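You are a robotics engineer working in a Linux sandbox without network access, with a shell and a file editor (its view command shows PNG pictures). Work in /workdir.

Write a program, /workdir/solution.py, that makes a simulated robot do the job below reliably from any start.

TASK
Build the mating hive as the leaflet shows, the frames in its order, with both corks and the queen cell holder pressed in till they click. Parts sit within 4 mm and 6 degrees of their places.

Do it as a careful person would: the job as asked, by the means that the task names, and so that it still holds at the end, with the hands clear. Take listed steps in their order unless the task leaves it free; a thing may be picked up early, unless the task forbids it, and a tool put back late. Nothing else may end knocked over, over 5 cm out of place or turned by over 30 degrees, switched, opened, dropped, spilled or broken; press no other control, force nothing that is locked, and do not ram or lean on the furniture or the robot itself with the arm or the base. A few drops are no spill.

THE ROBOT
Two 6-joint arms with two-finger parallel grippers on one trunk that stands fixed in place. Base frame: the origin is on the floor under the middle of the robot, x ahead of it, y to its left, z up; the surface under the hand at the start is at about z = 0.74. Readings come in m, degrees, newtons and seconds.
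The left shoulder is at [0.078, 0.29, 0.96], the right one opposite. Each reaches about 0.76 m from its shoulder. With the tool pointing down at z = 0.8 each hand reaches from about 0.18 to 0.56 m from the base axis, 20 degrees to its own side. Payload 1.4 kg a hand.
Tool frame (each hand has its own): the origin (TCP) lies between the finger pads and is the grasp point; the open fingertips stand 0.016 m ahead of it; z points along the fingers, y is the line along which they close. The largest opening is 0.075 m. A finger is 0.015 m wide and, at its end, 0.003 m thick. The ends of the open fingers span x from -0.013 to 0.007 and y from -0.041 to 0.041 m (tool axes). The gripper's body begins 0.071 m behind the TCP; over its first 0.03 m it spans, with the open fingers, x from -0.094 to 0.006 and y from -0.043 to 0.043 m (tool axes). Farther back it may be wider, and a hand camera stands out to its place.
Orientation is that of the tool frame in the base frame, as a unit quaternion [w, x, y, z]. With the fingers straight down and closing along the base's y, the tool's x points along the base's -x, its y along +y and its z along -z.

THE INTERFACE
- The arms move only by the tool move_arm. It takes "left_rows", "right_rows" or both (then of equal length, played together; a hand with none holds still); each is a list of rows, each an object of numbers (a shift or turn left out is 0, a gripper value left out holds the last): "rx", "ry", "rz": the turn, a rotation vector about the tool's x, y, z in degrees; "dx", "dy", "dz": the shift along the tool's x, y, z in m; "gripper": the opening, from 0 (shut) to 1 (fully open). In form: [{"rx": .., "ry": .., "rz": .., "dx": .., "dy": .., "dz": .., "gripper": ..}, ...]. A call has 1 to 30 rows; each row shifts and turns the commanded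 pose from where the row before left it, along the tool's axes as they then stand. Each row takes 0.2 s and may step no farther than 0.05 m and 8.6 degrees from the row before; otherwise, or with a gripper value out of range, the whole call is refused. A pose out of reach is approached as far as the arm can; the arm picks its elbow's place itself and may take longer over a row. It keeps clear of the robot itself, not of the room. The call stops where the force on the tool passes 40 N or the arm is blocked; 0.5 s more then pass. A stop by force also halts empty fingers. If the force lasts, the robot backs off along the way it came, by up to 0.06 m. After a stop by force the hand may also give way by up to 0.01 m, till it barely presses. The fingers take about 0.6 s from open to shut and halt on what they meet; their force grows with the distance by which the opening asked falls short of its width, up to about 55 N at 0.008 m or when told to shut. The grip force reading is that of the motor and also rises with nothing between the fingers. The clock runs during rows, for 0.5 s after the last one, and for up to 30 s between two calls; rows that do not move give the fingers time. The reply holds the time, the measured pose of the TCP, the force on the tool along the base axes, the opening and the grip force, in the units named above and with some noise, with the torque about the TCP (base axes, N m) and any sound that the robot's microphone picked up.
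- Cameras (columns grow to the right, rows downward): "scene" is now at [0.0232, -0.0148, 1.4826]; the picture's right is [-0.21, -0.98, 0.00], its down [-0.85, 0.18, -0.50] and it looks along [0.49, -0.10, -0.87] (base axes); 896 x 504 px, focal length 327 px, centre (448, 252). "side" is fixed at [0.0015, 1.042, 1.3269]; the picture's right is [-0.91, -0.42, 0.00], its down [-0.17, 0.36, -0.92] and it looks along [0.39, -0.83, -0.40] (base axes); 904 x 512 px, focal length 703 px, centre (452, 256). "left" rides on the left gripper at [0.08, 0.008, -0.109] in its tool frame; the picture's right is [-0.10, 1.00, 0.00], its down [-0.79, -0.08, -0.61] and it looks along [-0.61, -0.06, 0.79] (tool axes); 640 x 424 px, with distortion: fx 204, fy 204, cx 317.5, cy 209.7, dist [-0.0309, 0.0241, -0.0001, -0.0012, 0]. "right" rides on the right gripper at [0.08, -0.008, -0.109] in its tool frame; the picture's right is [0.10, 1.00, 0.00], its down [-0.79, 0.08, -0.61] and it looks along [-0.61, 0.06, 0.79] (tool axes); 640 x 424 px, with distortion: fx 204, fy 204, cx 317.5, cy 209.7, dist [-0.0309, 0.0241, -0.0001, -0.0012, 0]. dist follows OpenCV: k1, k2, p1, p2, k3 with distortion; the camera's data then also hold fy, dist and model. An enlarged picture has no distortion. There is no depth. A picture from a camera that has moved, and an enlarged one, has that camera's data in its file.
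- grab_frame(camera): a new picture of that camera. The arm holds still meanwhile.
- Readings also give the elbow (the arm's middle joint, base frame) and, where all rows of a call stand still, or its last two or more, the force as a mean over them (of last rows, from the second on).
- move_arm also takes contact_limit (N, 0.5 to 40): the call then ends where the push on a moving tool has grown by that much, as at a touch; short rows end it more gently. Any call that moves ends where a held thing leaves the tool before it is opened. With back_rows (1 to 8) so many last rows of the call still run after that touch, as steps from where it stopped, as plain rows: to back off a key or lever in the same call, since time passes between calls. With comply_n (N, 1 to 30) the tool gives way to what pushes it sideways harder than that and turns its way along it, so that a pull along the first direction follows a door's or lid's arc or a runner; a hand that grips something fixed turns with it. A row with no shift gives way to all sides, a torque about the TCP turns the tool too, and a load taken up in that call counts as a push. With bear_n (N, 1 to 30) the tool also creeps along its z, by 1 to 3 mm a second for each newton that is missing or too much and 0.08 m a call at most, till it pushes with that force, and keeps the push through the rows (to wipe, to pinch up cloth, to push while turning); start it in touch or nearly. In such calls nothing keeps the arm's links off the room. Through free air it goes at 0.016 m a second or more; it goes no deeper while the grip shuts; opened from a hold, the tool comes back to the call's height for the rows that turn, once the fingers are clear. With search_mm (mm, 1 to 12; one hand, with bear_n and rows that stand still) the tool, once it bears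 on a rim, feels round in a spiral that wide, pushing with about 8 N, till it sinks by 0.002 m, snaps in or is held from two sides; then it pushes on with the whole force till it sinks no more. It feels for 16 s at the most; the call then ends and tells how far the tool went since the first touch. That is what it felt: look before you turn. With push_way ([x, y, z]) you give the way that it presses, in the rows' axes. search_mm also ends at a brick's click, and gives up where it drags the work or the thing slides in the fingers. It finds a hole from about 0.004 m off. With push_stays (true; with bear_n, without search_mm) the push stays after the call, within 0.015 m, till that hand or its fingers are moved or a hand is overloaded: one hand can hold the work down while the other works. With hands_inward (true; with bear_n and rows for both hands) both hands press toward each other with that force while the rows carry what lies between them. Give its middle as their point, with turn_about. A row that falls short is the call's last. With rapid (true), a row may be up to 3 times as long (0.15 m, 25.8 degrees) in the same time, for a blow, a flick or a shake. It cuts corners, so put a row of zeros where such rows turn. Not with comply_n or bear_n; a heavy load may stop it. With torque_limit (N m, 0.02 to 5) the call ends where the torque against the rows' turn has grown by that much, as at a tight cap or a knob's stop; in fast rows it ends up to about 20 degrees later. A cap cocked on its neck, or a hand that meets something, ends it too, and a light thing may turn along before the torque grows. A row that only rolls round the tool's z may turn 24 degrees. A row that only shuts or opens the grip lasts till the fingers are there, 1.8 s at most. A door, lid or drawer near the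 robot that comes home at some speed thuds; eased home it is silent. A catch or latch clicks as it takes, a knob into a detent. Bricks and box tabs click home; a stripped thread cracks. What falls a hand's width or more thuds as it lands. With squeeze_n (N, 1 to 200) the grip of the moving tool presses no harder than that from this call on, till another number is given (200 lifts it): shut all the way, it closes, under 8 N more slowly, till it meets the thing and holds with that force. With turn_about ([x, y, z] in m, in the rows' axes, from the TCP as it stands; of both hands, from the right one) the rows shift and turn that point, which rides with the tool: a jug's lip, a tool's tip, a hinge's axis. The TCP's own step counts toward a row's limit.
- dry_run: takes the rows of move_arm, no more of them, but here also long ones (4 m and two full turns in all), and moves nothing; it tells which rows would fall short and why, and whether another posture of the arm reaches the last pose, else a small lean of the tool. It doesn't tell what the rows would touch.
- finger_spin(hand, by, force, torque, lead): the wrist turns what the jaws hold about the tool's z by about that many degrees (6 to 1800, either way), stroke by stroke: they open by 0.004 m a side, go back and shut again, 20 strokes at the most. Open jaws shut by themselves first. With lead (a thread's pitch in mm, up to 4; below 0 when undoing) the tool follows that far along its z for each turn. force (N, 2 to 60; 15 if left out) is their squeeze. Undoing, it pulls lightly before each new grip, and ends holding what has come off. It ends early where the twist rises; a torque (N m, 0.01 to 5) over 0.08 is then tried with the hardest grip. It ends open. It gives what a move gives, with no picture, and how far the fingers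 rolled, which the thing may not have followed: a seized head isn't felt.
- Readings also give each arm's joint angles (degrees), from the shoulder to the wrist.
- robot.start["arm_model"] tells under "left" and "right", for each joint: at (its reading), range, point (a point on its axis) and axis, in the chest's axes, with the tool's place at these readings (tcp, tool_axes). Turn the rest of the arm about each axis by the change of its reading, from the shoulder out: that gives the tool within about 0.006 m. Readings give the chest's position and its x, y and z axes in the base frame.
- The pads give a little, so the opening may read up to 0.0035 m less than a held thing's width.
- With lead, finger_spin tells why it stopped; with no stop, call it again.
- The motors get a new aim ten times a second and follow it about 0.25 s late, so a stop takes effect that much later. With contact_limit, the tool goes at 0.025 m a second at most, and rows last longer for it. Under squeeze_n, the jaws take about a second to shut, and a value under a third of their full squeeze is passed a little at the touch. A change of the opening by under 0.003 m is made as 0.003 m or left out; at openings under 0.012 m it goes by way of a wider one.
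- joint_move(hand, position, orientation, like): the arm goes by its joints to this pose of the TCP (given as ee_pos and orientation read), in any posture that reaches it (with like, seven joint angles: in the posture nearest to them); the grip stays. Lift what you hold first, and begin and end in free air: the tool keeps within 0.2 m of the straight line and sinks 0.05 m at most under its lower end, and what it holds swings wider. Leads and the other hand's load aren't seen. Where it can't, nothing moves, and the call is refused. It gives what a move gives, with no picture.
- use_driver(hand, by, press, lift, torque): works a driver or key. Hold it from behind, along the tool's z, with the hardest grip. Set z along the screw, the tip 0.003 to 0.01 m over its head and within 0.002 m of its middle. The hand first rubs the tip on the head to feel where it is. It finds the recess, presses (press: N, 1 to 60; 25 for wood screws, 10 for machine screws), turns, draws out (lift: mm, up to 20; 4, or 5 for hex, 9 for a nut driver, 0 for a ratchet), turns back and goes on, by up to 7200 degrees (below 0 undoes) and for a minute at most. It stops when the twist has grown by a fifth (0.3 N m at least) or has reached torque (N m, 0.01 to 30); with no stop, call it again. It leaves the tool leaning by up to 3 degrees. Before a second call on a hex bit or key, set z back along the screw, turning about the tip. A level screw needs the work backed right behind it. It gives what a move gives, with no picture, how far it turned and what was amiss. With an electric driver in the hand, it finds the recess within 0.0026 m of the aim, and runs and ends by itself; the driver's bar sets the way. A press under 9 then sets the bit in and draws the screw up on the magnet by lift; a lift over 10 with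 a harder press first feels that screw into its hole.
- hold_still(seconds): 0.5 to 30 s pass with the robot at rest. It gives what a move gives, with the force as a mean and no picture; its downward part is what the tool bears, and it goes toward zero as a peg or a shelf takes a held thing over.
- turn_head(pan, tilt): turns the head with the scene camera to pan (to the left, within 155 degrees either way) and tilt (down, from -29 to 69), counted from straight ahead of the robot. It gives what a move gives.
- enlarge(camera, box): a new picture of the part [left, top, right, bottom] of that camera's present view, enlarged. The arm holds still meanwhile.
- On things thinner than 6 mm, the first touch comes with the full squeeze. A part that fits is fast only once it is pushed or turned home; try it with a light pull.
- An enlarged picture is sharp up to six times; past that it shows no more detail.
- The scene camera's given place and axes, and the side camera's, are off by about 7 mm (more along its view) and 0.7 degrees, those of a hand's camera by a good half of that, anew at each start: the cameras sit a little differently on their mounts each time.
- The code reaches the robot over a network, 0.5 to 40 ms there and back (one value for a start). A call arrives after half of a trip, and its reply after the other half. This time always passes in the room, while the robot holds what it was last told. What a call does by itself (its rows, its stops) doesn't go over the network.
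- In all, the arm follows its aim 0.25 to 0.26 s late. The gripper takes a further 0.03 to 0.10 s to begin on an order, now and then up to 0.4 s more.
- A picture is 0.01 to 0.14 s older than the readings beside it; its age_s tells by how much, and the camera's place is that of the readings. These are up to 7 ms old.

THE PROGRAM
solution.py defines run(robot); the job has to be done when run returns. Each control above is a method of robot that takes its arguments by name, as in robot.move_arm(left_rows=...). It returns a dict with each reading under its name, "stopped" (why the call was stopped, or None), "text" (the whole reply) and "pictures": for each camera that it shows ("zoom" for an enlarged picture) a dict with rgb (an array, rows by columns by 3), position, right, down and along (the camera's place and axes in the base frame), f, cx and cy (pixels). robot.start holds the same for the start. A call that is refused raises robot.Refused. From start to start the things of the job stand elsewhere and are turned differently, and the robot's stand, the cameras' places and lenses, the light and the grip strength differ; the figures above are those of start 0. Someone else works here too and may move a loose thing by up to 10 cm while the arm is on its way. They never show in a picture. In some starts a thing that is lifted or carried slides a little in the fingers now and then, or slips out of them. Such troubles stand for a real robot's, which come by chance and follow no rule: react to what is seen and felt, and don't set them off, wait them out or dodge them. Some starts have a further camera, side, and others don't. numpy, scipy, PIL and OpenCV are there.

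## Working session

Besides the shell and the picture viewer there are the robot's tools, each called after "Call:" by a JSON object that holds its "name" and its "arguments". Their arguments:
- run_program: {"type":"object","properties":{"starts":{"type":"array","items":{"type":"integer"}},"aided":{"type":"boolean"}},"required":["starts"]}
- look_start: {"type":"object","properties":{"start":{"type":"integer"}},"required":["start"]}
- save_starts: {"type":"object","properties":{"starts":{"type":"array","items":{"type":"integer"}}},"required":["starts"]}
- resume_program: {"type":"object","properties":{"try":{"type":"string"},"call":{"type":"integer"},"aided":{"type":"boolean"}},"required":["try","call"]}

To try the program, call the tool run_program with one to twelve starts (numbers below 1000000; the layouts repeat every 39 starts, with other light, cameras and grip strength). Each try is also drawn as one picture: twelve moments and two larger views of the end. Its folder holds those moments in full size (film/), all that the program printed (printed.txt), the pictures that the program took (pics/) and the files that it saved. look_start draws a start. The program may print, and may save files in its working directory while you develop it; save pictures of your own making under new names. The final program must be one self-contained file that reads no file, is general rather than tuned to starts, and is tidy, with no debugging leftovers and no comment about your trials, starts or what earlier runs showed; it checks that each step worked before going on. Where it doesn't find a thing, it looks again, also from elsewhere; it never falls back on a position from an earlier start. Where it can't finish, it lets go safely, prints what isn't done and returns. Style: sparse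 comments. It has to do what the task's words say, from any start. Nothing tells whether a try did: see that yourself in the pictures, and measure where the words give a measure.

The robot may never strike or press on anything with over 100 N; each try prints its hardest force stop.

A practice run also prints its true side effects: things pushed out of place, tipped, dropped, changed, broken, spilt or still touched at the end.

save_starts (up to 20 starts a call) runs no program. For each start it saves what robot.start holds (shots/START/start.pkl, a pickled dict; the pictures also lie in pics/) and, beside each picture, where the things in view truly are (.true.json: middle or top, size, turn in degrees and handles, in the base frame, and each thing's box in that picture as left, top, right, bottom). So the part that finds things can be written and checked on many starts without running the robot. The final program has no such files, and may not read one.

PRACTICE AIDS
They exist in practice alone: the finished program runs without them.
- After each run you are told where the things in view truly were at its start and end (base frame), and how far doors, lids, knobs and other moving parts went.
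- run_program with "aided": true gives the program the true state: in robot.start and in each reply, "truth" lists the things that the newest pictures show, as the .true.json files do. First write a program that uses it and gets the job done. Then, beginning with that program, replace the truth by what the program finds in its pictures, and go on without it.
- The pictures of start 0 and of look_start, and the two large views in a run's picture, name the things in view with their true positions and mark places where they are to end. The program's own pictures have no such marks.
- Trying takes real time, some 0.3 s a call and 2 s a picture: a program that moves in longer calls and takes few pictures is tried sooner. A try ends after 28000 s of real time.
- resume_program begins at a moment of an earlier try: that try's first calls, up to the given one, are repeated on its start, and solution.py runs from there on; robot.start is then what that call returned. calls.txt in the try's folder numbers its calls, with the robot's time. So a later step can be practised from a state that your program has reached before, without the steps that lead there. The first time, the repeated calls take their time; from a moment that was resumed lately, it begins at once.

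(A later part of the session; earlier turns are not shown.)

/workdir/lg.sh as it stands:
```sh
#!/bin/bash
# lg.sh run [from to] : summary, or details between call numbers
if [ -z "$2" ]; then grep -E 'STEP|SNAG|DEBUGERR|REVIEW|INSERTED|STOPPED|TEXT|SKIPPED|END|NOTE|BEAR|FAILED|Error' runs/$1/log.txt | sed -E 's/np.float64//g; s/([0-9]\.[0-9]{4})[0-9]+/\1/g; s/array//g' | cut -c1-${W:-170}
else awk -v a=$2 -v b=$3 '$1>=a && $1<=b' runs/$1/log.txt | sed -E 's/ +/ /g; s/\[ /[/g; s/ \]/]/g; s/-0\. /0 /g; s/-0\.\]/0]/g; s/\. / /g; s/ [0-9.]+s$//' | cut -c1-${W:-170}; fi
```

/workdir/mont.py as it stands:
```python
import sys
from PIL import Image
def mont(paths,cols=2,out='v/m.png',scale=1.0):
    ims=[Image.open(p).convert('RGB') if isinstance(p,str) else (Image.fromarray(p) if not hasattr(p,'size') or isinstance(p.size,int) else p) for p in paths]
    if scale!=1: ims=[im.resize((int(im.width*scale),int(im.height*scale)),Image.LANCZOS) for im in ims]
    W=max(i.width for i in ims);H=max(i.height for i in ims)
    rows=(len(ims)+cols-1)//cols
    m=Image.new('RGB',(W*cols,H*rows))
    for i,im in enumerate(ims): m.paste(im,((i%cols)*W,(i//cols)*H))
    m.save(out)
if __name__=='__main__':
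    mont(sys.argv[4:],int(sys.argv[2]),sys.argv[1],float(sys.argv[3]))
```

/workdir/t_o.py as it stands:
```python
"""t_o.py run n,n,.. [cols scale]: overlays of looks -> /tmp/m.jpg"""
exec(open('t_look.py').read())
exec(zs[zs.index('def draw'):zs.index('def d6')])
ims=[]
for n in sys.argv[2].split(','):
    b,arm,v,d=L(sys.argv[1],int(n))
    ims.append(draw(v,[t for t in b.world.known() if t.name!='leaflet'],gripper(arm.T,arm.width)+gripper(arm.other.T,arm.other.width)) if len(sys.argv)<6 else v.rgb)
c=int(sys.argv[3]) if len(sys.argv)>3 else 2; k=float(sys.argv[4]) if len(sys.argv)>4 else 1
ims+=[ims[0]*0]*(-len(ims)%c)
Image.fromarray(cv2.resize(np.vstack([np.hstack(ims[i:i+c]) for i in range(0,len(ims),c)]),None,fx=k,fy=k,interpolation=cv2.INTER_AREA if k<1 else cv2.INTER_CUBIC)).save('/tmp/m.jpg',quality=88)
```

```bash
cd /workdir; for s in 32 34 37 38; do echo == $s; W=190 ./lg.sh 021_start$s | grep -v -E 'INSERTED' | head -70; done
```

```text
== 32
  13 NOTE search [('tray', ([ 277.7, -313.1,  756.9]), ([0., 0., 1.]), np.True_), ('vent slide', ([ 205.6, -188.8,  744.5]), ([0. , 0.9, 0.3]), np.True_), ('holder', ([ 246.8, -475.4,  751. 
  33 NOTE prepare
  33 NOTE scan 
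  33 NOTE set_aside vent slide  [ 206.2 -189.8  744.7]
  40 NOTE fetch vent slide  [ 205.8 -188.9  745.6]
  56 NOTE scan  ['vent slide']
  58 NOTE search [('vent slide', ([421.5, 171.9, 751.3]), ([0.8, 0.5, 0. ]), np.True_)] missing []
  58 STEP 0 side wall real 337s clock 158
  92 STEP 1 side wall real 481s clock 234
 119 STEP 2 vent wall real 581s clock 290
 150 STEP 3 entrance wall real 684s clock 355
 164 NOTE set_down right 
 200 STEP 4 vent slide real 840s clock 456
 213 NOTE hand_over left 
 216 SNAG the vent slide has slid in the fingers ['run', 'step', 'advance', 'hand_over', 'see_load']
 217 NOTE hand_over left 
 219 SNAG the vent slide has slid in the fingers ['run', 'step', 'advance', 'hand_over', 'see_load']
 220 NOTE hand_over left 
 227 SNAG the vent slide is not where it was ['step', 'advance', 'hand_over', 'sight', 'see_part']
 233 NOTE hand_over left 
 240 SNAG the vent slide is not where it was ['step', 'advance', 'hand_over', 'sight', 'see_part']
 246 NOTE hand_over left 
 252 SNAG the vent slide is not where it was ['step', 'advance', 'hand_over', 'sight', 'see_part']
 257 NOTE hand_over left 
 264 SNAG the vent slide is not where it was ['step', 'advance', 'hand_over', 'sight', 'see_part']
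 270 NOTE hand_over left 
 276 SNAG the vent slide is not where it was ['step', 'advance', 'hand_over', 'sight', 'see_part']
 281 NOTE hand_over left 
 288 SNAG the vent slide is not where it was ['step', 'advance', 'hand_over', 'sight', 'see_part']
 288 SNAG the vent slide is not where it was ['_run_module_as_main', '_run_code', '<module>', 'run']
 288 FAILED Traceback (most recent call last):
 288 NOTE finish
 291 NOTE put_aside left
 299 END real 1365s [('roof', ([ 622. , -664.9,  775.9])), ('hive', ([ 442.2, -314.4,  804.3]))]
== 34
  13 NOTE search [('tray', ([ 422.9, -302.8,  756.2]), ([0., 0., 1.]), np.True_), ('holder', ([ 364.1, -328.6,  751.1]), ([1., 0., 0.]), np.True_), ('cork', ([ 343.1, -137.6,  750.8]), ([-0.
  33 NOTE prepare
  33 NOTE scan 
  33 NOTE shove hive    [ 587.9 -304.7  804. ]
  33 NOTE slide drag 2.7167 right [-42.9   0.3   0.    0.    0.    0. ]
  58 NOTE search [('vent slide', ([ 695.7, -374.4,  744.6]), ([-0. ,  0.9,  0.3]), np.True_)] missing []
  58 REVIEW missing [] [('hive', ([ 551.6, -305.7,  804. ])), ('leaflet', ([ 835.7, -350.9,  875.5])), ('vent slide', ([ 695.7, -374.4,  744.6]))]
  58 NOTE shove hive    [ 551.6 -305.7  804. ]
  58 NOTE slide None inf None False
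  58 NOTE set_aside vent slide  [ 695.7 -374.4  744.6]
  62 NOTE fetch vent slide  [ 697.4 -373.6  743.8]
  69 SNAG the fingers have no sound hold of the vent slide ['sort_out', '<genexpr>', 'free', 'set_aside', 'fetch']
  80 NOTE search [] missing []
  80 REVIEW missing [] []
  80 NOTE prepare
  80 NOTE scan 
  80 NOTE shove hive    [ 551.2 -305.8  804. ]
  80 NOTE slide None inf None False
  80 NOTE set_aside vent slide  [ 695.9 -374.5  744.9]
  84 NOTE fetch vent slide  [ 698.1 -374.9  743.7]
 102 NOTE scan  ['vent slide']
 108 NOTE search [('vent slide', ([369.5, 265.2, 751.7]), ([0.8, 0.5, 0. ]), np.True_)] missing []
 108 NOTE set_aside vent slide  [369.5 265.2 751.7]
 111 NOTE fetch vent slide  [369.5 265.2 751.7]
 124 NOTE scan  ['vent slide']
 126 NOTE search [('vent slide', ([367.8, 215. , 752.5]), ([0.8, 0.5, 0. ]), np.True_)] missing []
 126 NOTE set_aside vent slide  [367.8 215.  752.5]
 129 NOTE fetch vent slide  [367.6 214.1 751.5]
 144 NOTE scan  ['vent slide']
 147 NOTE search [('vent slide', ([382.5, 258.4, 751.6]), ([0.8, 0.5, 0. ]), np.True_)] missing []
 147 NOTE set_aside vent slide  [382.5 258.4 751.6]
 150 NOTE fetch vent slide  [383.2 257.4 749.4]
 163 NOTE scan  ['vent slide']
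 166 NOTE search [('vent slide', ([350.6, 156.9, 751.7]), ([0.8, 0.5, 0. ]), np.True_)] missing []
 166 STEP 0 side wall real 783s clock 438
 199 STEP 1 side wall real 893s clock 519
 216 NOTE hand_over left 
 249 STEP 2 vent wall real 1049s clock 632
 266 NOTE set_down left 
 306 STEP 3 entrance wall real 1243s clock 763
 324 NOTE set_down left 
 362 STEP 4 vent slide real 1407s clock 890
 375 NOTE hand_over right 
 405 STEP 5 entrance slide real 1549s clock 985
 419 NOTE hand_over right 
 437 NOTE hand_over left 
 439 SNAG the entrance slide has slid in the fingers ['run', 'step', 'advance', 'hand_over', 'see_load']
 440 NOTE hand_over left 
 477 TEXT right hand out of reach, approached as far as the arm can: row 1 (row 1: the arm can't take that pose from this posture; short by 0.0 m and 4.0 degrees)
 477 SNAG the right arm falls short ['advance', 'insert', 'let_go', 'grip', 'play']
 488 NOTE search [('entrance slide', ([ 507.2, -454.8,  757.2]), ([ 0.1,  1. , -0.2]), np.True_)] missing []
 488 REVIEW missing [] [('leaflet', ([ 833. , -350.1,  875.5])), ('entrance slide', ([ 507.2, -454.8,  757.2]))]
 494 SNAG the entrance slide is not where it was ['advance', 'pick', 'take', 'close_on', 'see_part']
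 506 NOTE search [('roof', ([ 612.7, -708.7,  777. ]), ([-0., -0.,  1.]), np.True_), ('entrance slide', ([ 499. , -454.8,  751.9]), ([ 0.8,  0.5, -0. ]), np.True_)] missing []
 506 REVIEW missing [] [('hive', ([ 549.2, -268.7,  804. ])), ('side wall', ([ 607.1, -258.9,  810. ])), ('side wall', ([ 493.4, -250.5,  810. ])), ('entrance wall', ([ 541.5, -380.9,  810.8
 521 NOTE hand_over right 
 543 NOTE hand_over left 
 559 SNAG the fingers do not get round the entrance slide ['step', 'advance', 'hand_over', 'take', 'close_on']
 564 NOTE hand_over left 
 569 TEXT right hand out of reach, approached as far as the arm can: row 24 (row 24: joint 4 at its end (1 is at the shoulder); short by 0.021 m and 4.0 degrees)
 569 SNAG the right arm falls short ['sight', 'reach', 'go', 'follow', 'play']
 571 SNAG REFUSED move_arm row 1 steps farther than a row can; nothing moved
 573 SNAG REFUSED move_arm row 1 steps farther than a row can; nothing moved
 575 SNAG REFUSED move_arm row 1 steps farther than a row can; nothing moved
 575 SNAG row 1 steps farther than a row can; nothing moved ['_run_module_as_main', '_run_code', '<module>', 'run']
 575 FAILED Traceback (most recent call last):
 575 NOTE finish
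 576 SNAG REFUSED move_arm row 1 steps farther than a row can; nothing moved
 576 NOTE put_aside left
 585 END real 2141s [('hive', ([ 549.6, -267.8,  804. ])), ('roof', ([ 612.6, -708.5,  777. ]))]
== 37
  13 NOTE search [('cork', ([363.9, -76.4, 751. ]), ([ 0., -0.,  1.]), np.True_), ('tray', ([ 391.6, -231.6,  755.9]), ([ 0., -0.,  1.]), np.True_), ('cork', ([ 330.5, -123.8,  750.3]), ([0.
  33 NOTE prepare
  33 NOTE scan 
  35 NOTE search [] missing ['vent slide']
  40 NOTE search [] missing ['vent slide']
  43 NOTE search [] missing ['vent slide']
  45 NOTE search [('vent slide', ([ 412.2, -219.5,  750.5]), ([-0. ,  0.9,  0.4]), np.True_)] missing []
  45 NOTE set_aside holder  [656.8 -95.4 750.8]
  52 NOTE fetch holder  [656.7 -95.  750.9]
  58 SNAG the holder is not where it was ['free', 'set_aside', 'fetch', 'close_on', 'see_part']
  70 NOTE search [('holder', ([672. , -96.2, 750.8]), ([ 1., -0.,  0.]), np.True_), ('vent slide', ([ 413.3, -226.3,  750.3]), ([0. , 0.9, 0.5]), np.True_)] missing []
  70 REVIEW missing [] [('entrance slide', ([ 271.1, -396.8,  749.9])), ('holder', ([672. , -96.2, 750.8])), ('vent slide', ([ 413.3, -226.3,  750.3]))]
  70 NOTE prepare
  70 NOTE scan 
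  70 NOTE set_aside vent slide  [ 413.3 -226.3  750.3]
  74 NOTE fetch vent slide  [ 413.3 -226.2  749.9]
  87 NOTE scan  ['vent slide']
  89 NOTE search [('vent slide', ([ 296.3, -173.4,  758.6]), ([ 0.1, -1. ,  0.2]), np.True_)] missing []
  89 NOTE set_aside holder  [672.  -96.  750.8]
  92 NOTE fetch holder  [672.1 -95.9 751.2]
 102 SNAG the fingers do not get round the holder ['<genexpr>', 'free', 'set_aside', 'fetch', 'close_on']
 114 NOTE search [('vent slide', ([ 295. , -168.6,  745.5]), ([-0. ,  0.9,  0.4]), np.True_)] missing []
 114 REVIEW missing [] [('leaflet', ([ 783.1, -116.2,  875.5])), ('vent slide', ([ 295. , -168.6,  745.5]))]
 114 NOTE prepare
 114 NOTE scan 
 114 NOTE set_aside holder  [679.3 -98.2 749.6]
 114 NOTE shove holder   [679.3 -98.2 749.6]
 114 NOTE slide None inf None False
 114 NOTE shove hive    [ 533.5 -196.5  803.9]
 114 NOTE slide drag 4.0817 right [-41.1  -1.9   0.    0.    0.    0. ]
 142 NOTE search [] missing []
 142 REVIEW missing [] [('hive', ([ 504.1, -200.1,  803.9]))]
 142 NOTE shove hive    [ 504.1 -200.1  803.9]
 142 NOTE slide drag 3.8235 right [-13.3   3.6   0.    0.    0.    2.8]
 168 NOTE search [] missing []
 168 REVIEW missing [] [('hive', ([ 496.1, -196.8,  803.9])), ('leaflet', ([ 780.9, -115.6,  875.5]))]
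 168 NOTE shove hive    [ 496.1 -196.8  803.9]
 168 NOTE slide None inf None False
 168 NOTE set_aside holder  [680.6 -95.8 750.3]
 168 NOTE shove holder   [680.6 -95.8 750.3]
 168 NOTE slide drag 40.0952 right [-43.7  -5.1   0.   -0.   -0.   20.4]
 194 NOTE search [] missing []
 194 REVIEW missing [] []
 194 NOTE set_aside holder  [ 635.5 -101.   750.3]
 194 NOTE shove holder   [ 635.5 -101.   750.3]
 194 NOTE slide drag 35.6868 right [-31.3  -8.6   0.   -0.   -0.    7.5]
 223 NOTE search [('holder', ([603.6, -99.4, 751. ]), ([ 1.,  0., -0.]), np.True_)] missing []
 223 REVIEW missing [] [('leaflet', ([ 782.2, -117. ,  875.5])), ('holder', ([603.6, -99.4, 751. ]))]
 223 NOTE set_aside holder  [603.6 -99.4 751. ]
 227 SNAG the holder is not where it was ['<genexpr>', 'free', 'set_aside', 'sight', 'see_part']
 238 NOTE search [('holder', ([ 632.2, -165.6,  750.9]), ([ 1., -0.,  0.]), np.True_)] missing []
 238 REVIEW missing [] [('holder', ([ 632.2, -165.6,  750.9]))]
 238 NOTE prepare
 238 NOTE scan 
 238 NOTE set_aside holder  [ 632.2 -165.6  750.9]
 243 NOTE fetch holder  [ 632.2 -165.7  751.1]
 258 NOTE scan  ['holder']
 261 NOTE search [('holder', ([ 346.1, -249.4,  750.4]), ([ 1., -0.,  0.]), np.True_)] missing []
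 261 STEP 0 side wall real 1237s clock 709
 277 NOTE hand_over left 
 313 STEP 1 side wall real 1418s clock 831
 348 STEP 2 vent wall real 1524s clock 908
 361 NOTE set_down left 
 399 STEP 3 entrance wall real 1682s clock 1016
 416 NOTE set_down left 
 454 STEP 4 vent slide real 1852s clock 1148
 467 NOTE hand_over right 
 497 STEP 5 entrance slide real 1981s clock 1237
 504 NOTE set_aside entrance slide  [ 274.7 -407.3  734. ]
 504 NOTE shove entrance slide   [ 274.7 -407.3  734. ]
== 38
  13 NOTE search [('entrance slide', ([ 201.4, -190. ,  744. ]), ([0. , 0.9, 0.3]), np.True_), ('tray', ([ 276.6, -199.2,  756.3]), ([0., 0., 1.]), np.True_), ('feeder', ([257.8, 344.8, 780.
  33 NOTE prepare
  33 NOTE scan 
  35 NOTE search [] missing ['cork']
  40 NOTE search [] missing ['cork']
  43 NOTE search [('cork', ([377.6, 401.1, 752.5]), ([ 1. ,  0. , -0.1]), np.False_)] missing []
  45 NOTE search [('cork', ([233.2, 442.8, 752.8]), ([ 1., -0., -0.]), np.False_)] missing []
  47 NOTE search [('cork', ([219.8, 441.5, 752.1]), ([ 1., -0., -0.]), np.True_)] missing []
  47 NOTE set_aside entrance slide  [ 200.7 -190.8  744.6]
  51 NOTE fetch entrance slide  [ 200.9 -190.   745.7]
  60 SNAG the fingers have no sound hold of the entrance slide ['sort_out', '<genexpr>', 'free', 'set_aside', 'fetch']
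  72 NOTE search [('cork', ([317.6, -36.4, 750.7]), ([0., 0., 1.]), np.False_)] missing []
  72 REVIEW missing [] [('entrance slide', ([ 198.7, -188.4,  746.2])), ('cork', ([317.6, -36.4, 750.7]))]
  72 NOTE prepare
  72 NOTE scan 
  75 NOTE search [] missing ['cork']
  79 NOTE search [('cork', ([224.5, 433.4, 750.3]), ([-0.,  0.,  1.]), np.False_)] missing []
  81 NOTE search [] missing ['cork']
  85 NOTE search [] missing ['cork']
  90 NOTE search [] missing ['cork']
  95 NOTE search [] missing ['cork']
 102 NOTE search [] missing ['cork']
 104 NOTE search [('cork', ([370. ,  14.5, 750.8]), ([ 0., -0.,  1.]), np.False_)] missing []
 106 NOTE search [('cork', ([306. , -53.5, 752.2]), ([ 1., -0., -0.]), np.False_)] missing []
 109 NOTE search [] missing ['cork']
 112 NOTE search [] missing ['cork']
 114 NOTE search [] missing ['cork']
 114 NOTE set_aside entrance slide  [ 198.4 -189.2  745.5]
 118 NOTE fetch entrance slide  [ 198.3 -189.1  743.8]
 123 TEXT heard: thud, thud
 123 SNAG the fingers have no sound hold of the entrance slide ['sort_out', '<genexpr>', 'free', 'set_aside', 'fetch']
 134 NOTE search [('cork', ([317.4, -35.9, 751.1]), ([0., 0., 1.]), np.False_)] missing ['entrance slide']
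 134 REVIEW missing ['entrance slide'] [('cork', ([317.4, -35.9, 751.1]))]
 134 NOTE prepare
 134 NOTE scan 
 137 NOTE search [] missing ['entrance slide', 'cork']
 139 NOTE search [] missing ['entrance slide', 'cork']
 144 NOTE search [('cork', ([331. , 399.9, 752.4]), ([ 1., -0., -0.]), np.True_)] missing ['entrance slide']
 146 NOTE search [] missing ['entrance slide']
 151 NOTE search [] missing ['entrance slide']
 153 NOTE search [] missing ['entrance slide']
 156 NOTE search [] missing ['entrance slide']
 159 NOTE search [] missing ['entrance slide']
 163 NOTE search [] missing ['entrance slide']
 166 NOTE search [] missing ['entrance slide']
 172 NOTE search [] missing ['entrance slide']
 174 NOTE search [] missing ['entrance slide']
 174 NOTE set_aside cork  [ 336.4 -257.   750.7]
 177 NOTE fetch cork  [ 336.3 -257.7  750.8]
 190 NOTE scan  ['cork']
 193 NOTE search [('cork', ([ 264.1, -368.1,  750.2]), ([-0., -0.,  1.]), np.True_)] missing ['entrance slide']
 193 NOTE set_aside holder  [ 198.4 -339.   752.1]
 193 NOTE shove holder   [ 198.4 -339.   752.1]
 193 NOTE slide drag 2.0853 right [ 15.1 -57.9   0.   -0.   -0.   -0.8]
 219 NOTE search [('cork', ([317.4, -36.3, 750.8]), ([-0.,  0.,  1.]), np.False_)] missing ['entrance slide']
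 219 REVIEW missing ['entrance slide'] [('leaflet', ([688.6, -77.1, 875.5])), ('holder', ([ 215. , -392.2,  752.1])), ('cork', ([317.4, -36.3, 750.8]))]
 219 STEP 0 side wall real 1433s clock 847
 260 STEP 1 side wall real 1584s clock 951
 294 STEP 2 vent wall real 1700s clock 1032
 302 SNAG the vent wall is not where it was ['run', 'step', 'advance', 'sight', 'see_part']
 314 NOTE search [('cork', ([483.4,  -5.9, 750.6]), ([ 0., -0.,  1.]), np.False_)] missing ['entrance slide']
 314 REVIEW missing ['entrance slide'] [('leaflet', ([692.2, -77.5, 875.5])), ('cork', ([483.4,  -5.9, 750.6]))]
 342 STEP 3 entrance wall real 1862s clock 1158
 345 SNAG the entrance wall is not where it was ['run', 'step', 'advance', 'sight', 'see_part']
 357 NOTE search [('cork', ([483.8,  -5.4, 750.8]), ([0., 0., 1.]), np.False_)] missing ['entrance slide']
 357 REVIEW missing ['entrance slide'] [('cork', ([483.8,  -5.4, 750.8]))]
 368 NOTE set_down left 
 405 STEP 4 vent slide real 2063s clock 1306
 416 NOTE hand_over right 
 446 STEP 5 entrance slide real 2212s clock 1401
```

```bash
cd /workdir; python3 mont.py /tmp/m.jpg 2 0.45 runs/021_start3{2,4,7,8}/s0013.jpg; ls runs/021_start3{2,4,7,8}/s0013.jpg
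```

```text
runs/021_start32/s0013.jpg
runs/021_start34/s0013.jpg
runs/021_start37/s0013.jpg
runs/021_start38/s0013.jpg
```

View /tmp/m.jpg

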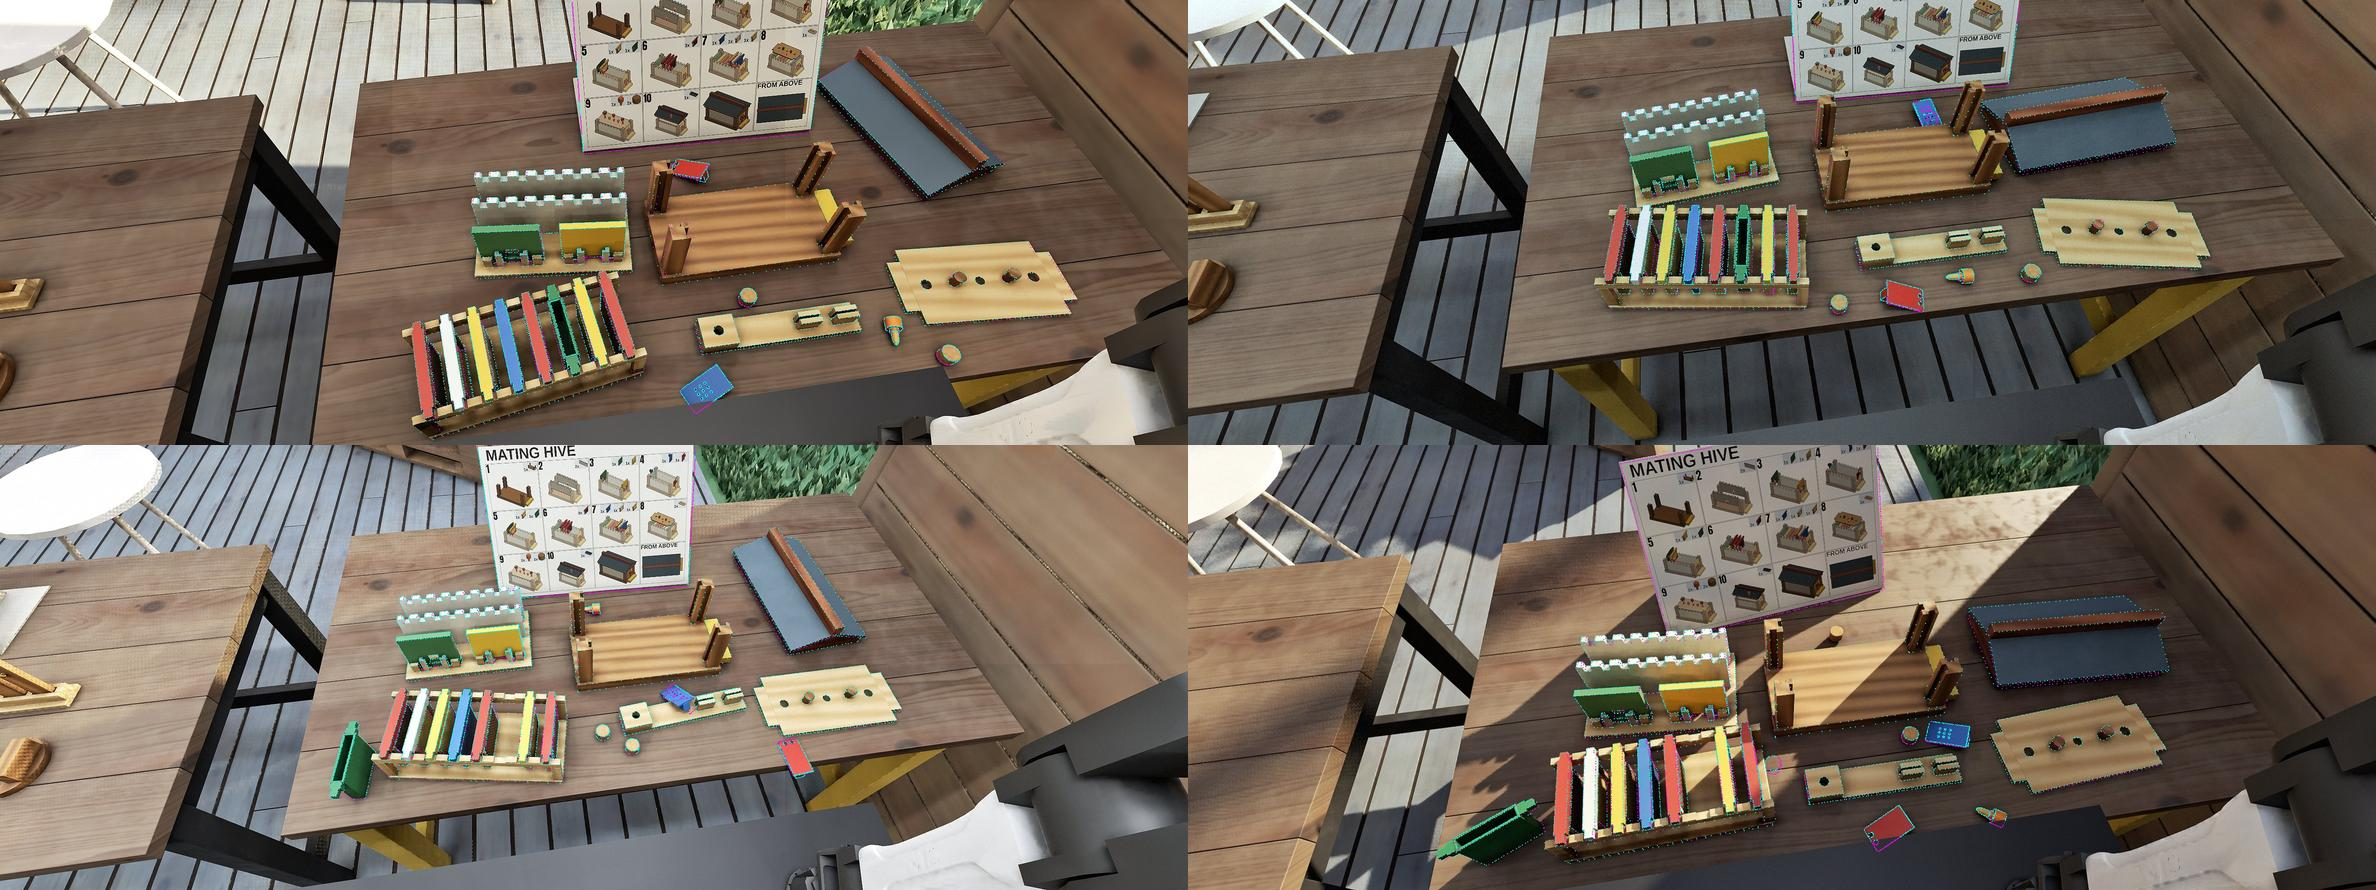

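```bash
cd /workdir; W=200 ./lg.sh 021_start32 200 242
```

```text
 200 look r f514 arm[0.8 1.3 -0.2 0 0 0.1] m0.84 | entrance wall 0.96/99 [-0.8 -0.3 0.7 0 0.5 -0.2]
 200 INSERTED 
 200 STEP 4 vent slide real 840s clock 456
 200 PLAN vent slide left hand over 7.2 [9.5 0 12.] y z [-1 0 0] S [302.3 -75.1 931.6]
 202 go r [-110 0 65 85 90 0.] qerr [0.3 0.5 -1 0 -0.2 0.2] sag [0 -0.5 1.1 -0.2 -0.1 0.3]
 203 grip l [17.] ->17.1
 205 go l [14 5 144 1 89 95.] qerr [0.1 -0.5 0.3 0.4 0.2 -0.2] sag [0.1 0.3 0.1 -0.5 0 -0.1]
 206 look l f513 arm[-0.4 -0.5 3.1 -0.3 -0.2 -0.3] m0.79 | vent slide 0.63/185 [0.1 -1.3 -0.4 1.3 1.8 0.7]
 207 go l [15 17 141 -7 91 96.] qerr [0.2 0.1 -0.1 0 0.3 0.] sag [-0.1 0.2 0.2 -0.5 -0.3 -0.1]
 208 look l f513 arm[0.5 0.1 -0.2 -0.2 -0.1 0.] m0.77 | vent slide 0.68/188 [-2.4 0.9 1.8 -3.7 0.3 -3.1]
 209 glide l err [0.6 1.4 -0.4 0 0.1 0.5] F [-2.8 0.4 1.5]
 210 look l f513 arm[0.5 -0.9 0.1 -0.2 -0.1 -0.1] m0.73 | vent slide 0.68/266 [-0.7 0.1 1.5 -1.7 -0.4 -0.8]
 211 grip l [5 0 0 0.] ->2.1
 212 glide l err [0.2 0.6 -1.4 0.1 0.1 0.1] F [-0.1 0.3 -2.8]
 213 look l f513 arm[-0.3 -0.1 -0.3 -0.2 0 0] m0.74 | held 0.58/93 [0.1 -0.1 1.5 0 -2 -0.1]
 213 NOTE hand_over left 
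 215 go l [45 10 113 18 49 -49.] qerr [-0.2 0.2 0.2 -0.4 0.2 0.4] sag [0 0 0 -0.1 -0.5 -0.5]
 216 look l f513 arm[0.9 1.4 -2.9 0.7 -0.1 0.2] m0.81 | held 0.64/82 [5.4 0.1 12.7 -2.6 -40.3 -1.3]
 216 SNAG the vent slide has slid in the fingers ['run', 'step', 'advance', 'hand_over', 'see_load']
 216 RECOVER
 217 look l f513 arm[-0.2 -0.1 0 0 0 0] m0.80 | hive 0.79/136 [0.1 0.1 0 0 0 0] | held 0.51/75 [0.2 -0.1 0 3 -1.1 0.4]
 217 PLAN vent slide left hand over 5.6 [-4.9 0.1 13.5] y z [-0.7 0 0.7] S [292.5 91.8 918.8]
 217 NOTE hand_over left 
 218 go l [20 11 113 59 34 -83.] qerr [0.1 -0.1 0.1 -0.4 0.1 -0.2] sag [0 0.1 -0.1 0.4 -0.7 -0.4]
 219 look l f516 arm[1.6 -1.1 2.1 -0.1 -0.5 0.2] m0.75 | held 0.54/117 [-3.1 -0.1 -7.4 -0.2 -5.6 -0.2]
 219 SNAG the vent slide has slid in the fingers ['run', 'step', 'advance', 'hand_over', 'see_load']
 219 RECOVER
 220 look l f513 arm[0 -0.1 0.1 0 0 0] m0.77 | hive 0.70/184 [-0.2 0.7 0.1 0 0 -0.1] | held 0.54/116 [-0.1 0.1 2.2 0.1 -2.5 -0.4]
 220 PLAN vent slide left hand over 5.7 [2.1 0.1 12.9] y z [-0.6 0 0.8] S [303.6 134.7 993.9]
 220 NOTE hand_over left 
 221 go l [19 -38 146 25 49 -85.] qerr [-0.1 0 -0.3 0.8 -0.8 -0.1] sag [0.1 0.1 0.2 -0.4 0.2 -0.2]
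 222 look l f513 arm[-1.4 -0.8 -0.2 0 0 -0.3] m0.79 | held 0.33/121 [-0.3 0 0 -0.1 -2.2 0.4]
 223 grip r [25.8] ->26.8
 226 go r [31 11 133 -49 28 39.] qerr [-0.4 -0.9 0.9 0.6 0 0.2] sag [0.4 0.3 0.2 -0.8 0 0.1]
 227 look r f513 arm[0.6 -1.1 -2.6 -0.2 0.4 -0.2] m0.30 | vent slide 0.31/195 [-0.7 1 1.2 0.1 -0.3 -0.2]
 227 SNAG the vent slide is not where it was ['step', 'advance', 'hand_over', 'sight', 'see_part']
 227 RECOVER
 228 grip r [26.8] ->26.8
 229 glide r err [-0.4 1.1 0.2 0 -0.1 0.] F [1.8 1.5 -1.4]
 232 go r [-110 0 65 85 90 0.] qerr [0.3 0.6 -0.6 -0.7 -0.3 0.1] sag [0.1 -0.2 0.8 -0.1 0.3 0]
 233 look l f513 arm[0.3 -1.2 -1.2 -0.1 0.2 0] m0.76 | hive 0.58/181 [0.2 -1.6 0 0 0 -0.1] | held 0.37/137 [-0.5 0 -0.7 0 1.3 -0.1]
 233 PLAN vent slide left hand over 8.4 [3.3 0.1 12.8] y z [-0.6 0 0.8] S [303.6 134.7 993.9]
 233 NOTE hand_over left 
 234 go l [18 -38 146 25 48 -86.] qerr [0 0 0.1 -0.1 0.2 0.2] sag [0.1 0.2 0.1 -0.3 0 -0.5]
 235 look l f516 arm[-0.4 -0.3 0.2 0 0 0] m0.79 | held 0.36/129 [0.5 -0.1 -0.9 0 -1.6 0.]
 236 grip r [25.8] ->26.8
 239 go r [31 12 131 -48 27 38.] qerr [-0.2 -0.5 0.7 0.9 0.7 -0.5] sag [0.3 0.3 0.1 -1 -0.3 0.5]
 240 look r f513 arm[0.7 -0.5 -1 -0.1 0 -0.1] m0.32 | vent slide 0.33/191 [-0.5 0.5 0.7 0.3 0.4 -0.2]
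 240 SNAG the vent slide is not where it was ['step', 'advance', 'hand_over', 'sight', 'see_part']
 240 RECOVER
 241 grip r [26.8] ->26.8
 242 glide r err [-0.9 1.1 1.4 0 -0.1 -0.1] F [1.8 2.5 -0.8]
```

```bash
cd /workdir; python3 t_o.py 021_start32 206,210,213,216,219,222,227,233,240 3 0.9; cat src/c_shapes.py
```

```text
BOTH = (1, -1)


def span(s, a, b):
    return s * a, s * b


def hive_shape():
    solids = [block(280, 144, (0, 24), 'oak'), block((140, 168), 100, (8, 24), 'yellow')]
    for sx, sy in itertools.product(BOTH, BOTH):
        for xs, ys in (((115, 136), (48, 68)), ((110, 115), (62.6, 68)), ((110, 115), (42, 51.4)),
                       ((115, 119.4), (42, 48)), ((130.6, 136), (42, 48))):
            solids.append(block(span(sx, *xs), span(sy, *ys), (24, 128), 'oak'))
    return Shape(solids)


def board(xs, high, paint):
    """An upright board with a tapered foot."""
    (a, b), rings = xs, ((1.6, 0), (0, 3), (0, high))
    return Solid([(x, y, z) for d, z in rings for x in (a + d, b - d) for y in (d - 5, 5 - d)], paint)


def side_shape():
    solids = [board((-114, 114), 80, 'white')]
    for k in range(-4, 5):
        a, b = max(28 * k - 8.2, -114), min(28 * k + 8.2, 114)
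        solids.append(slab([(a, 80), (b, 80), (b, 89.6), (b - 1.7, 92), (a + 1.7, 92), (a, 89.6)], 10, 'white'))
    return Shape(solids)


def end_shape(paint, half, low, high):
    solids = [block(95, 10, (high, 92), paint)] + ([board((-47.5, 47.5), low, paint)] if low else [])
    for s in BOTH:
        xs = sorted(span(s, half, 47.5))
        solids += [block(xs, 10, (low, high), paint) if low else board(xs, high, paint),
                   block(span(s, 18.8, 24), (-9.6, -5), (0, 36), 'steel'), block(span(s, 14, 24), (-12.4, -9.6), (0, 36), 'steel')]
    return Shape(solids)


def slide_shape(paint, holes):
    plate = slab([(s * x, z) for x, z in ((16, 0), (18, 2), (18, 62)) for s in BOTH], 3, paint)
    return Shape([plate, block(13.8, (-18.5, -1.5), (46, 62), paint)], [bore(*hole, 3) for hole in holes])


def frame_shape(paint, body, holes=()):
    return Shape([block(span(s, 51, 62), 10, (68, 80), paint) for s in BOTH] + body, holes)


def comb_frame(paint, comb, thick):
    return frame_shape(paint, [block(102, 15, (68, 80), paint), block(88, 14.8, (0, 6), 'pine'), block(76, thick, (6, 68), comb)]
                       + [block(span(s, 38, 44), 14.8, (6, 68), 'pine') for s in BOTH])


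def feeder_shape():
    return frame_shape('green', [block(78, 14, (0, 3), 'green')] + [
        b for s in BOTH for b in (block(span(s, 42, 51), 15, (68, 80), 'green'), block(84, span(s, 7, 10), (0, 80), 'green'),
                                  block(span(s, 39, 42), 14, (0, 80), 'green'))], [block(78, 14, (3, 80.05), 'moss')])


def rack_shape():
    solids = [block(128, 296, (0, 6.5), 'pine')]
    for s in BOTH:
        solids += [block(span(s, 52, 62), 296, (67, 80), 'pine')]
        solids += [block(span(s, 52, 62), span(t, 133, 148), (6.5, 67), 'pine') for t in BOTH]
        solids += [block(span(s, 52, 62), (36 * k - 9, 36 * k + 9), (80, 84), 'pine') for k in range(-3, 4)]
    return Shape(solids)


def stand_shape():
    solids = [block(243, (-26.5, 118), (0, 8), 'pine')]
    for s, t in itertools.product(BOTH, BOTH):
        solids += [block((62 * s + 31 * u, 62 * s + 45 * u), span(t, 5.8, 11.8), (8, 30), 'oak') for u in BOTH]
        solids += [block(span(s, 63, 77), (y + 5.8 * t, y + 11.8 * t), (8, 30), 'oak') for y in (50, 98)]
    return Shape(solids)


def tray_shape():
    solids = [block(235, 44, (0, 8), 'pine'), block((-117.5, -67.5), 44, (8, 28), 'pine')]
    solids += [block((x - 16, x + 16), span(s, 1.8, 9), (8, 32), 'pine') for x in (40.5, 94.5) for s in BOTH]
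    return Shape(solids, [peg(-92.5, 0, ((14.2, 27), (14.2, 28.05)), 'hole')])


def crown_shape():
    solids = [block(218, 124, (0, 6), 'pine')]
    for s in BOTH:
        solids += [block(span(s, 109, 130), 82, (0, 6), 'pine'), peg(42 * s, 0, ((13.6, 6), (13.6, 22)), 'knob'),
                   peg(42 * s, 0, ((18, 22), (18, 27)), 'knob')]
    return Shape(solids, [peg(x, 0, ((d, 1), (d, 6.05)), 'hole') for x, d in ((-84, 16), (0, 13.7), (84, 16))])


def roof_shape():
    return Shape([beam([(0, 53), (0, 48), (83 * s, 23), (83 * s, 18)], (-149, 149), 'slate') for s in BOTH]
                 + [block(297, 20, (48, 72), 'ridge'),
                    beam([(-78, 0), (78, 0), (78, 19), (0, 48), (-78, 19)], (-144, 144), 'ridge')])


def cork_shape():
    return Shape([peg(0, 0, ((14, 0), (14, 5.8)), 'cork'), peg(0, 0, ((24, 5.8), (24, 20.8)), 'cork')])


def holder_shape():
    return Shape([peg(0, 0, ((21.6, 0), (21.6, 15.4)), 'orange'), peg(0, 0, ((12, -5.6), (12, 0)), 'orange'),
                  peg(0, 0, ((9.7, -5.6), (8, -18.6), (3, -23)), 'cell')])


def leaflet_shape():
    return Shape([beam([(0, 4), (1, 3), (146, 267), (145, 268)], (-210, 210), 'paper')])


SHAPES = {
    'hive': hive_shape(), 'rack': rack_shape(), 'stand': stand_shape(), 'tray': tray_shape(), 'leaflet': leaflet_shape(),
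    'side wall': side_shape(), 'entrance wall': end_shape('yellow', 13, 0, 8), 'vent wall': end_shape('green', 11, 14, 40),
    'entrance slide': slide_shape('scarlet', [(-6, 5, 7), (6, 5, 7)]), 'feeder': feeder_shape(),
    'vent slide': slide_shape('blue', itertools.product((-7, 0, 7), (18.5, 26.5, 34.5), [3])),
    'honey frame': comb_frame('yellow', 'wax', 18), 'dark frame': comb_frame('red', 'comb', 18),
    'wax frame': comb_frame('white', 'wax', 3),
    'dummy': frame_shape('blue', [block(102, 15, (68, 80), 'blue'), block(88, 8.6, (0, 68), 'blue')]),
    'crown board': crown_shape(), 'cork': cork_shape(), 'holder': holder_shape(), 'roof': roof_shape(),
}
```

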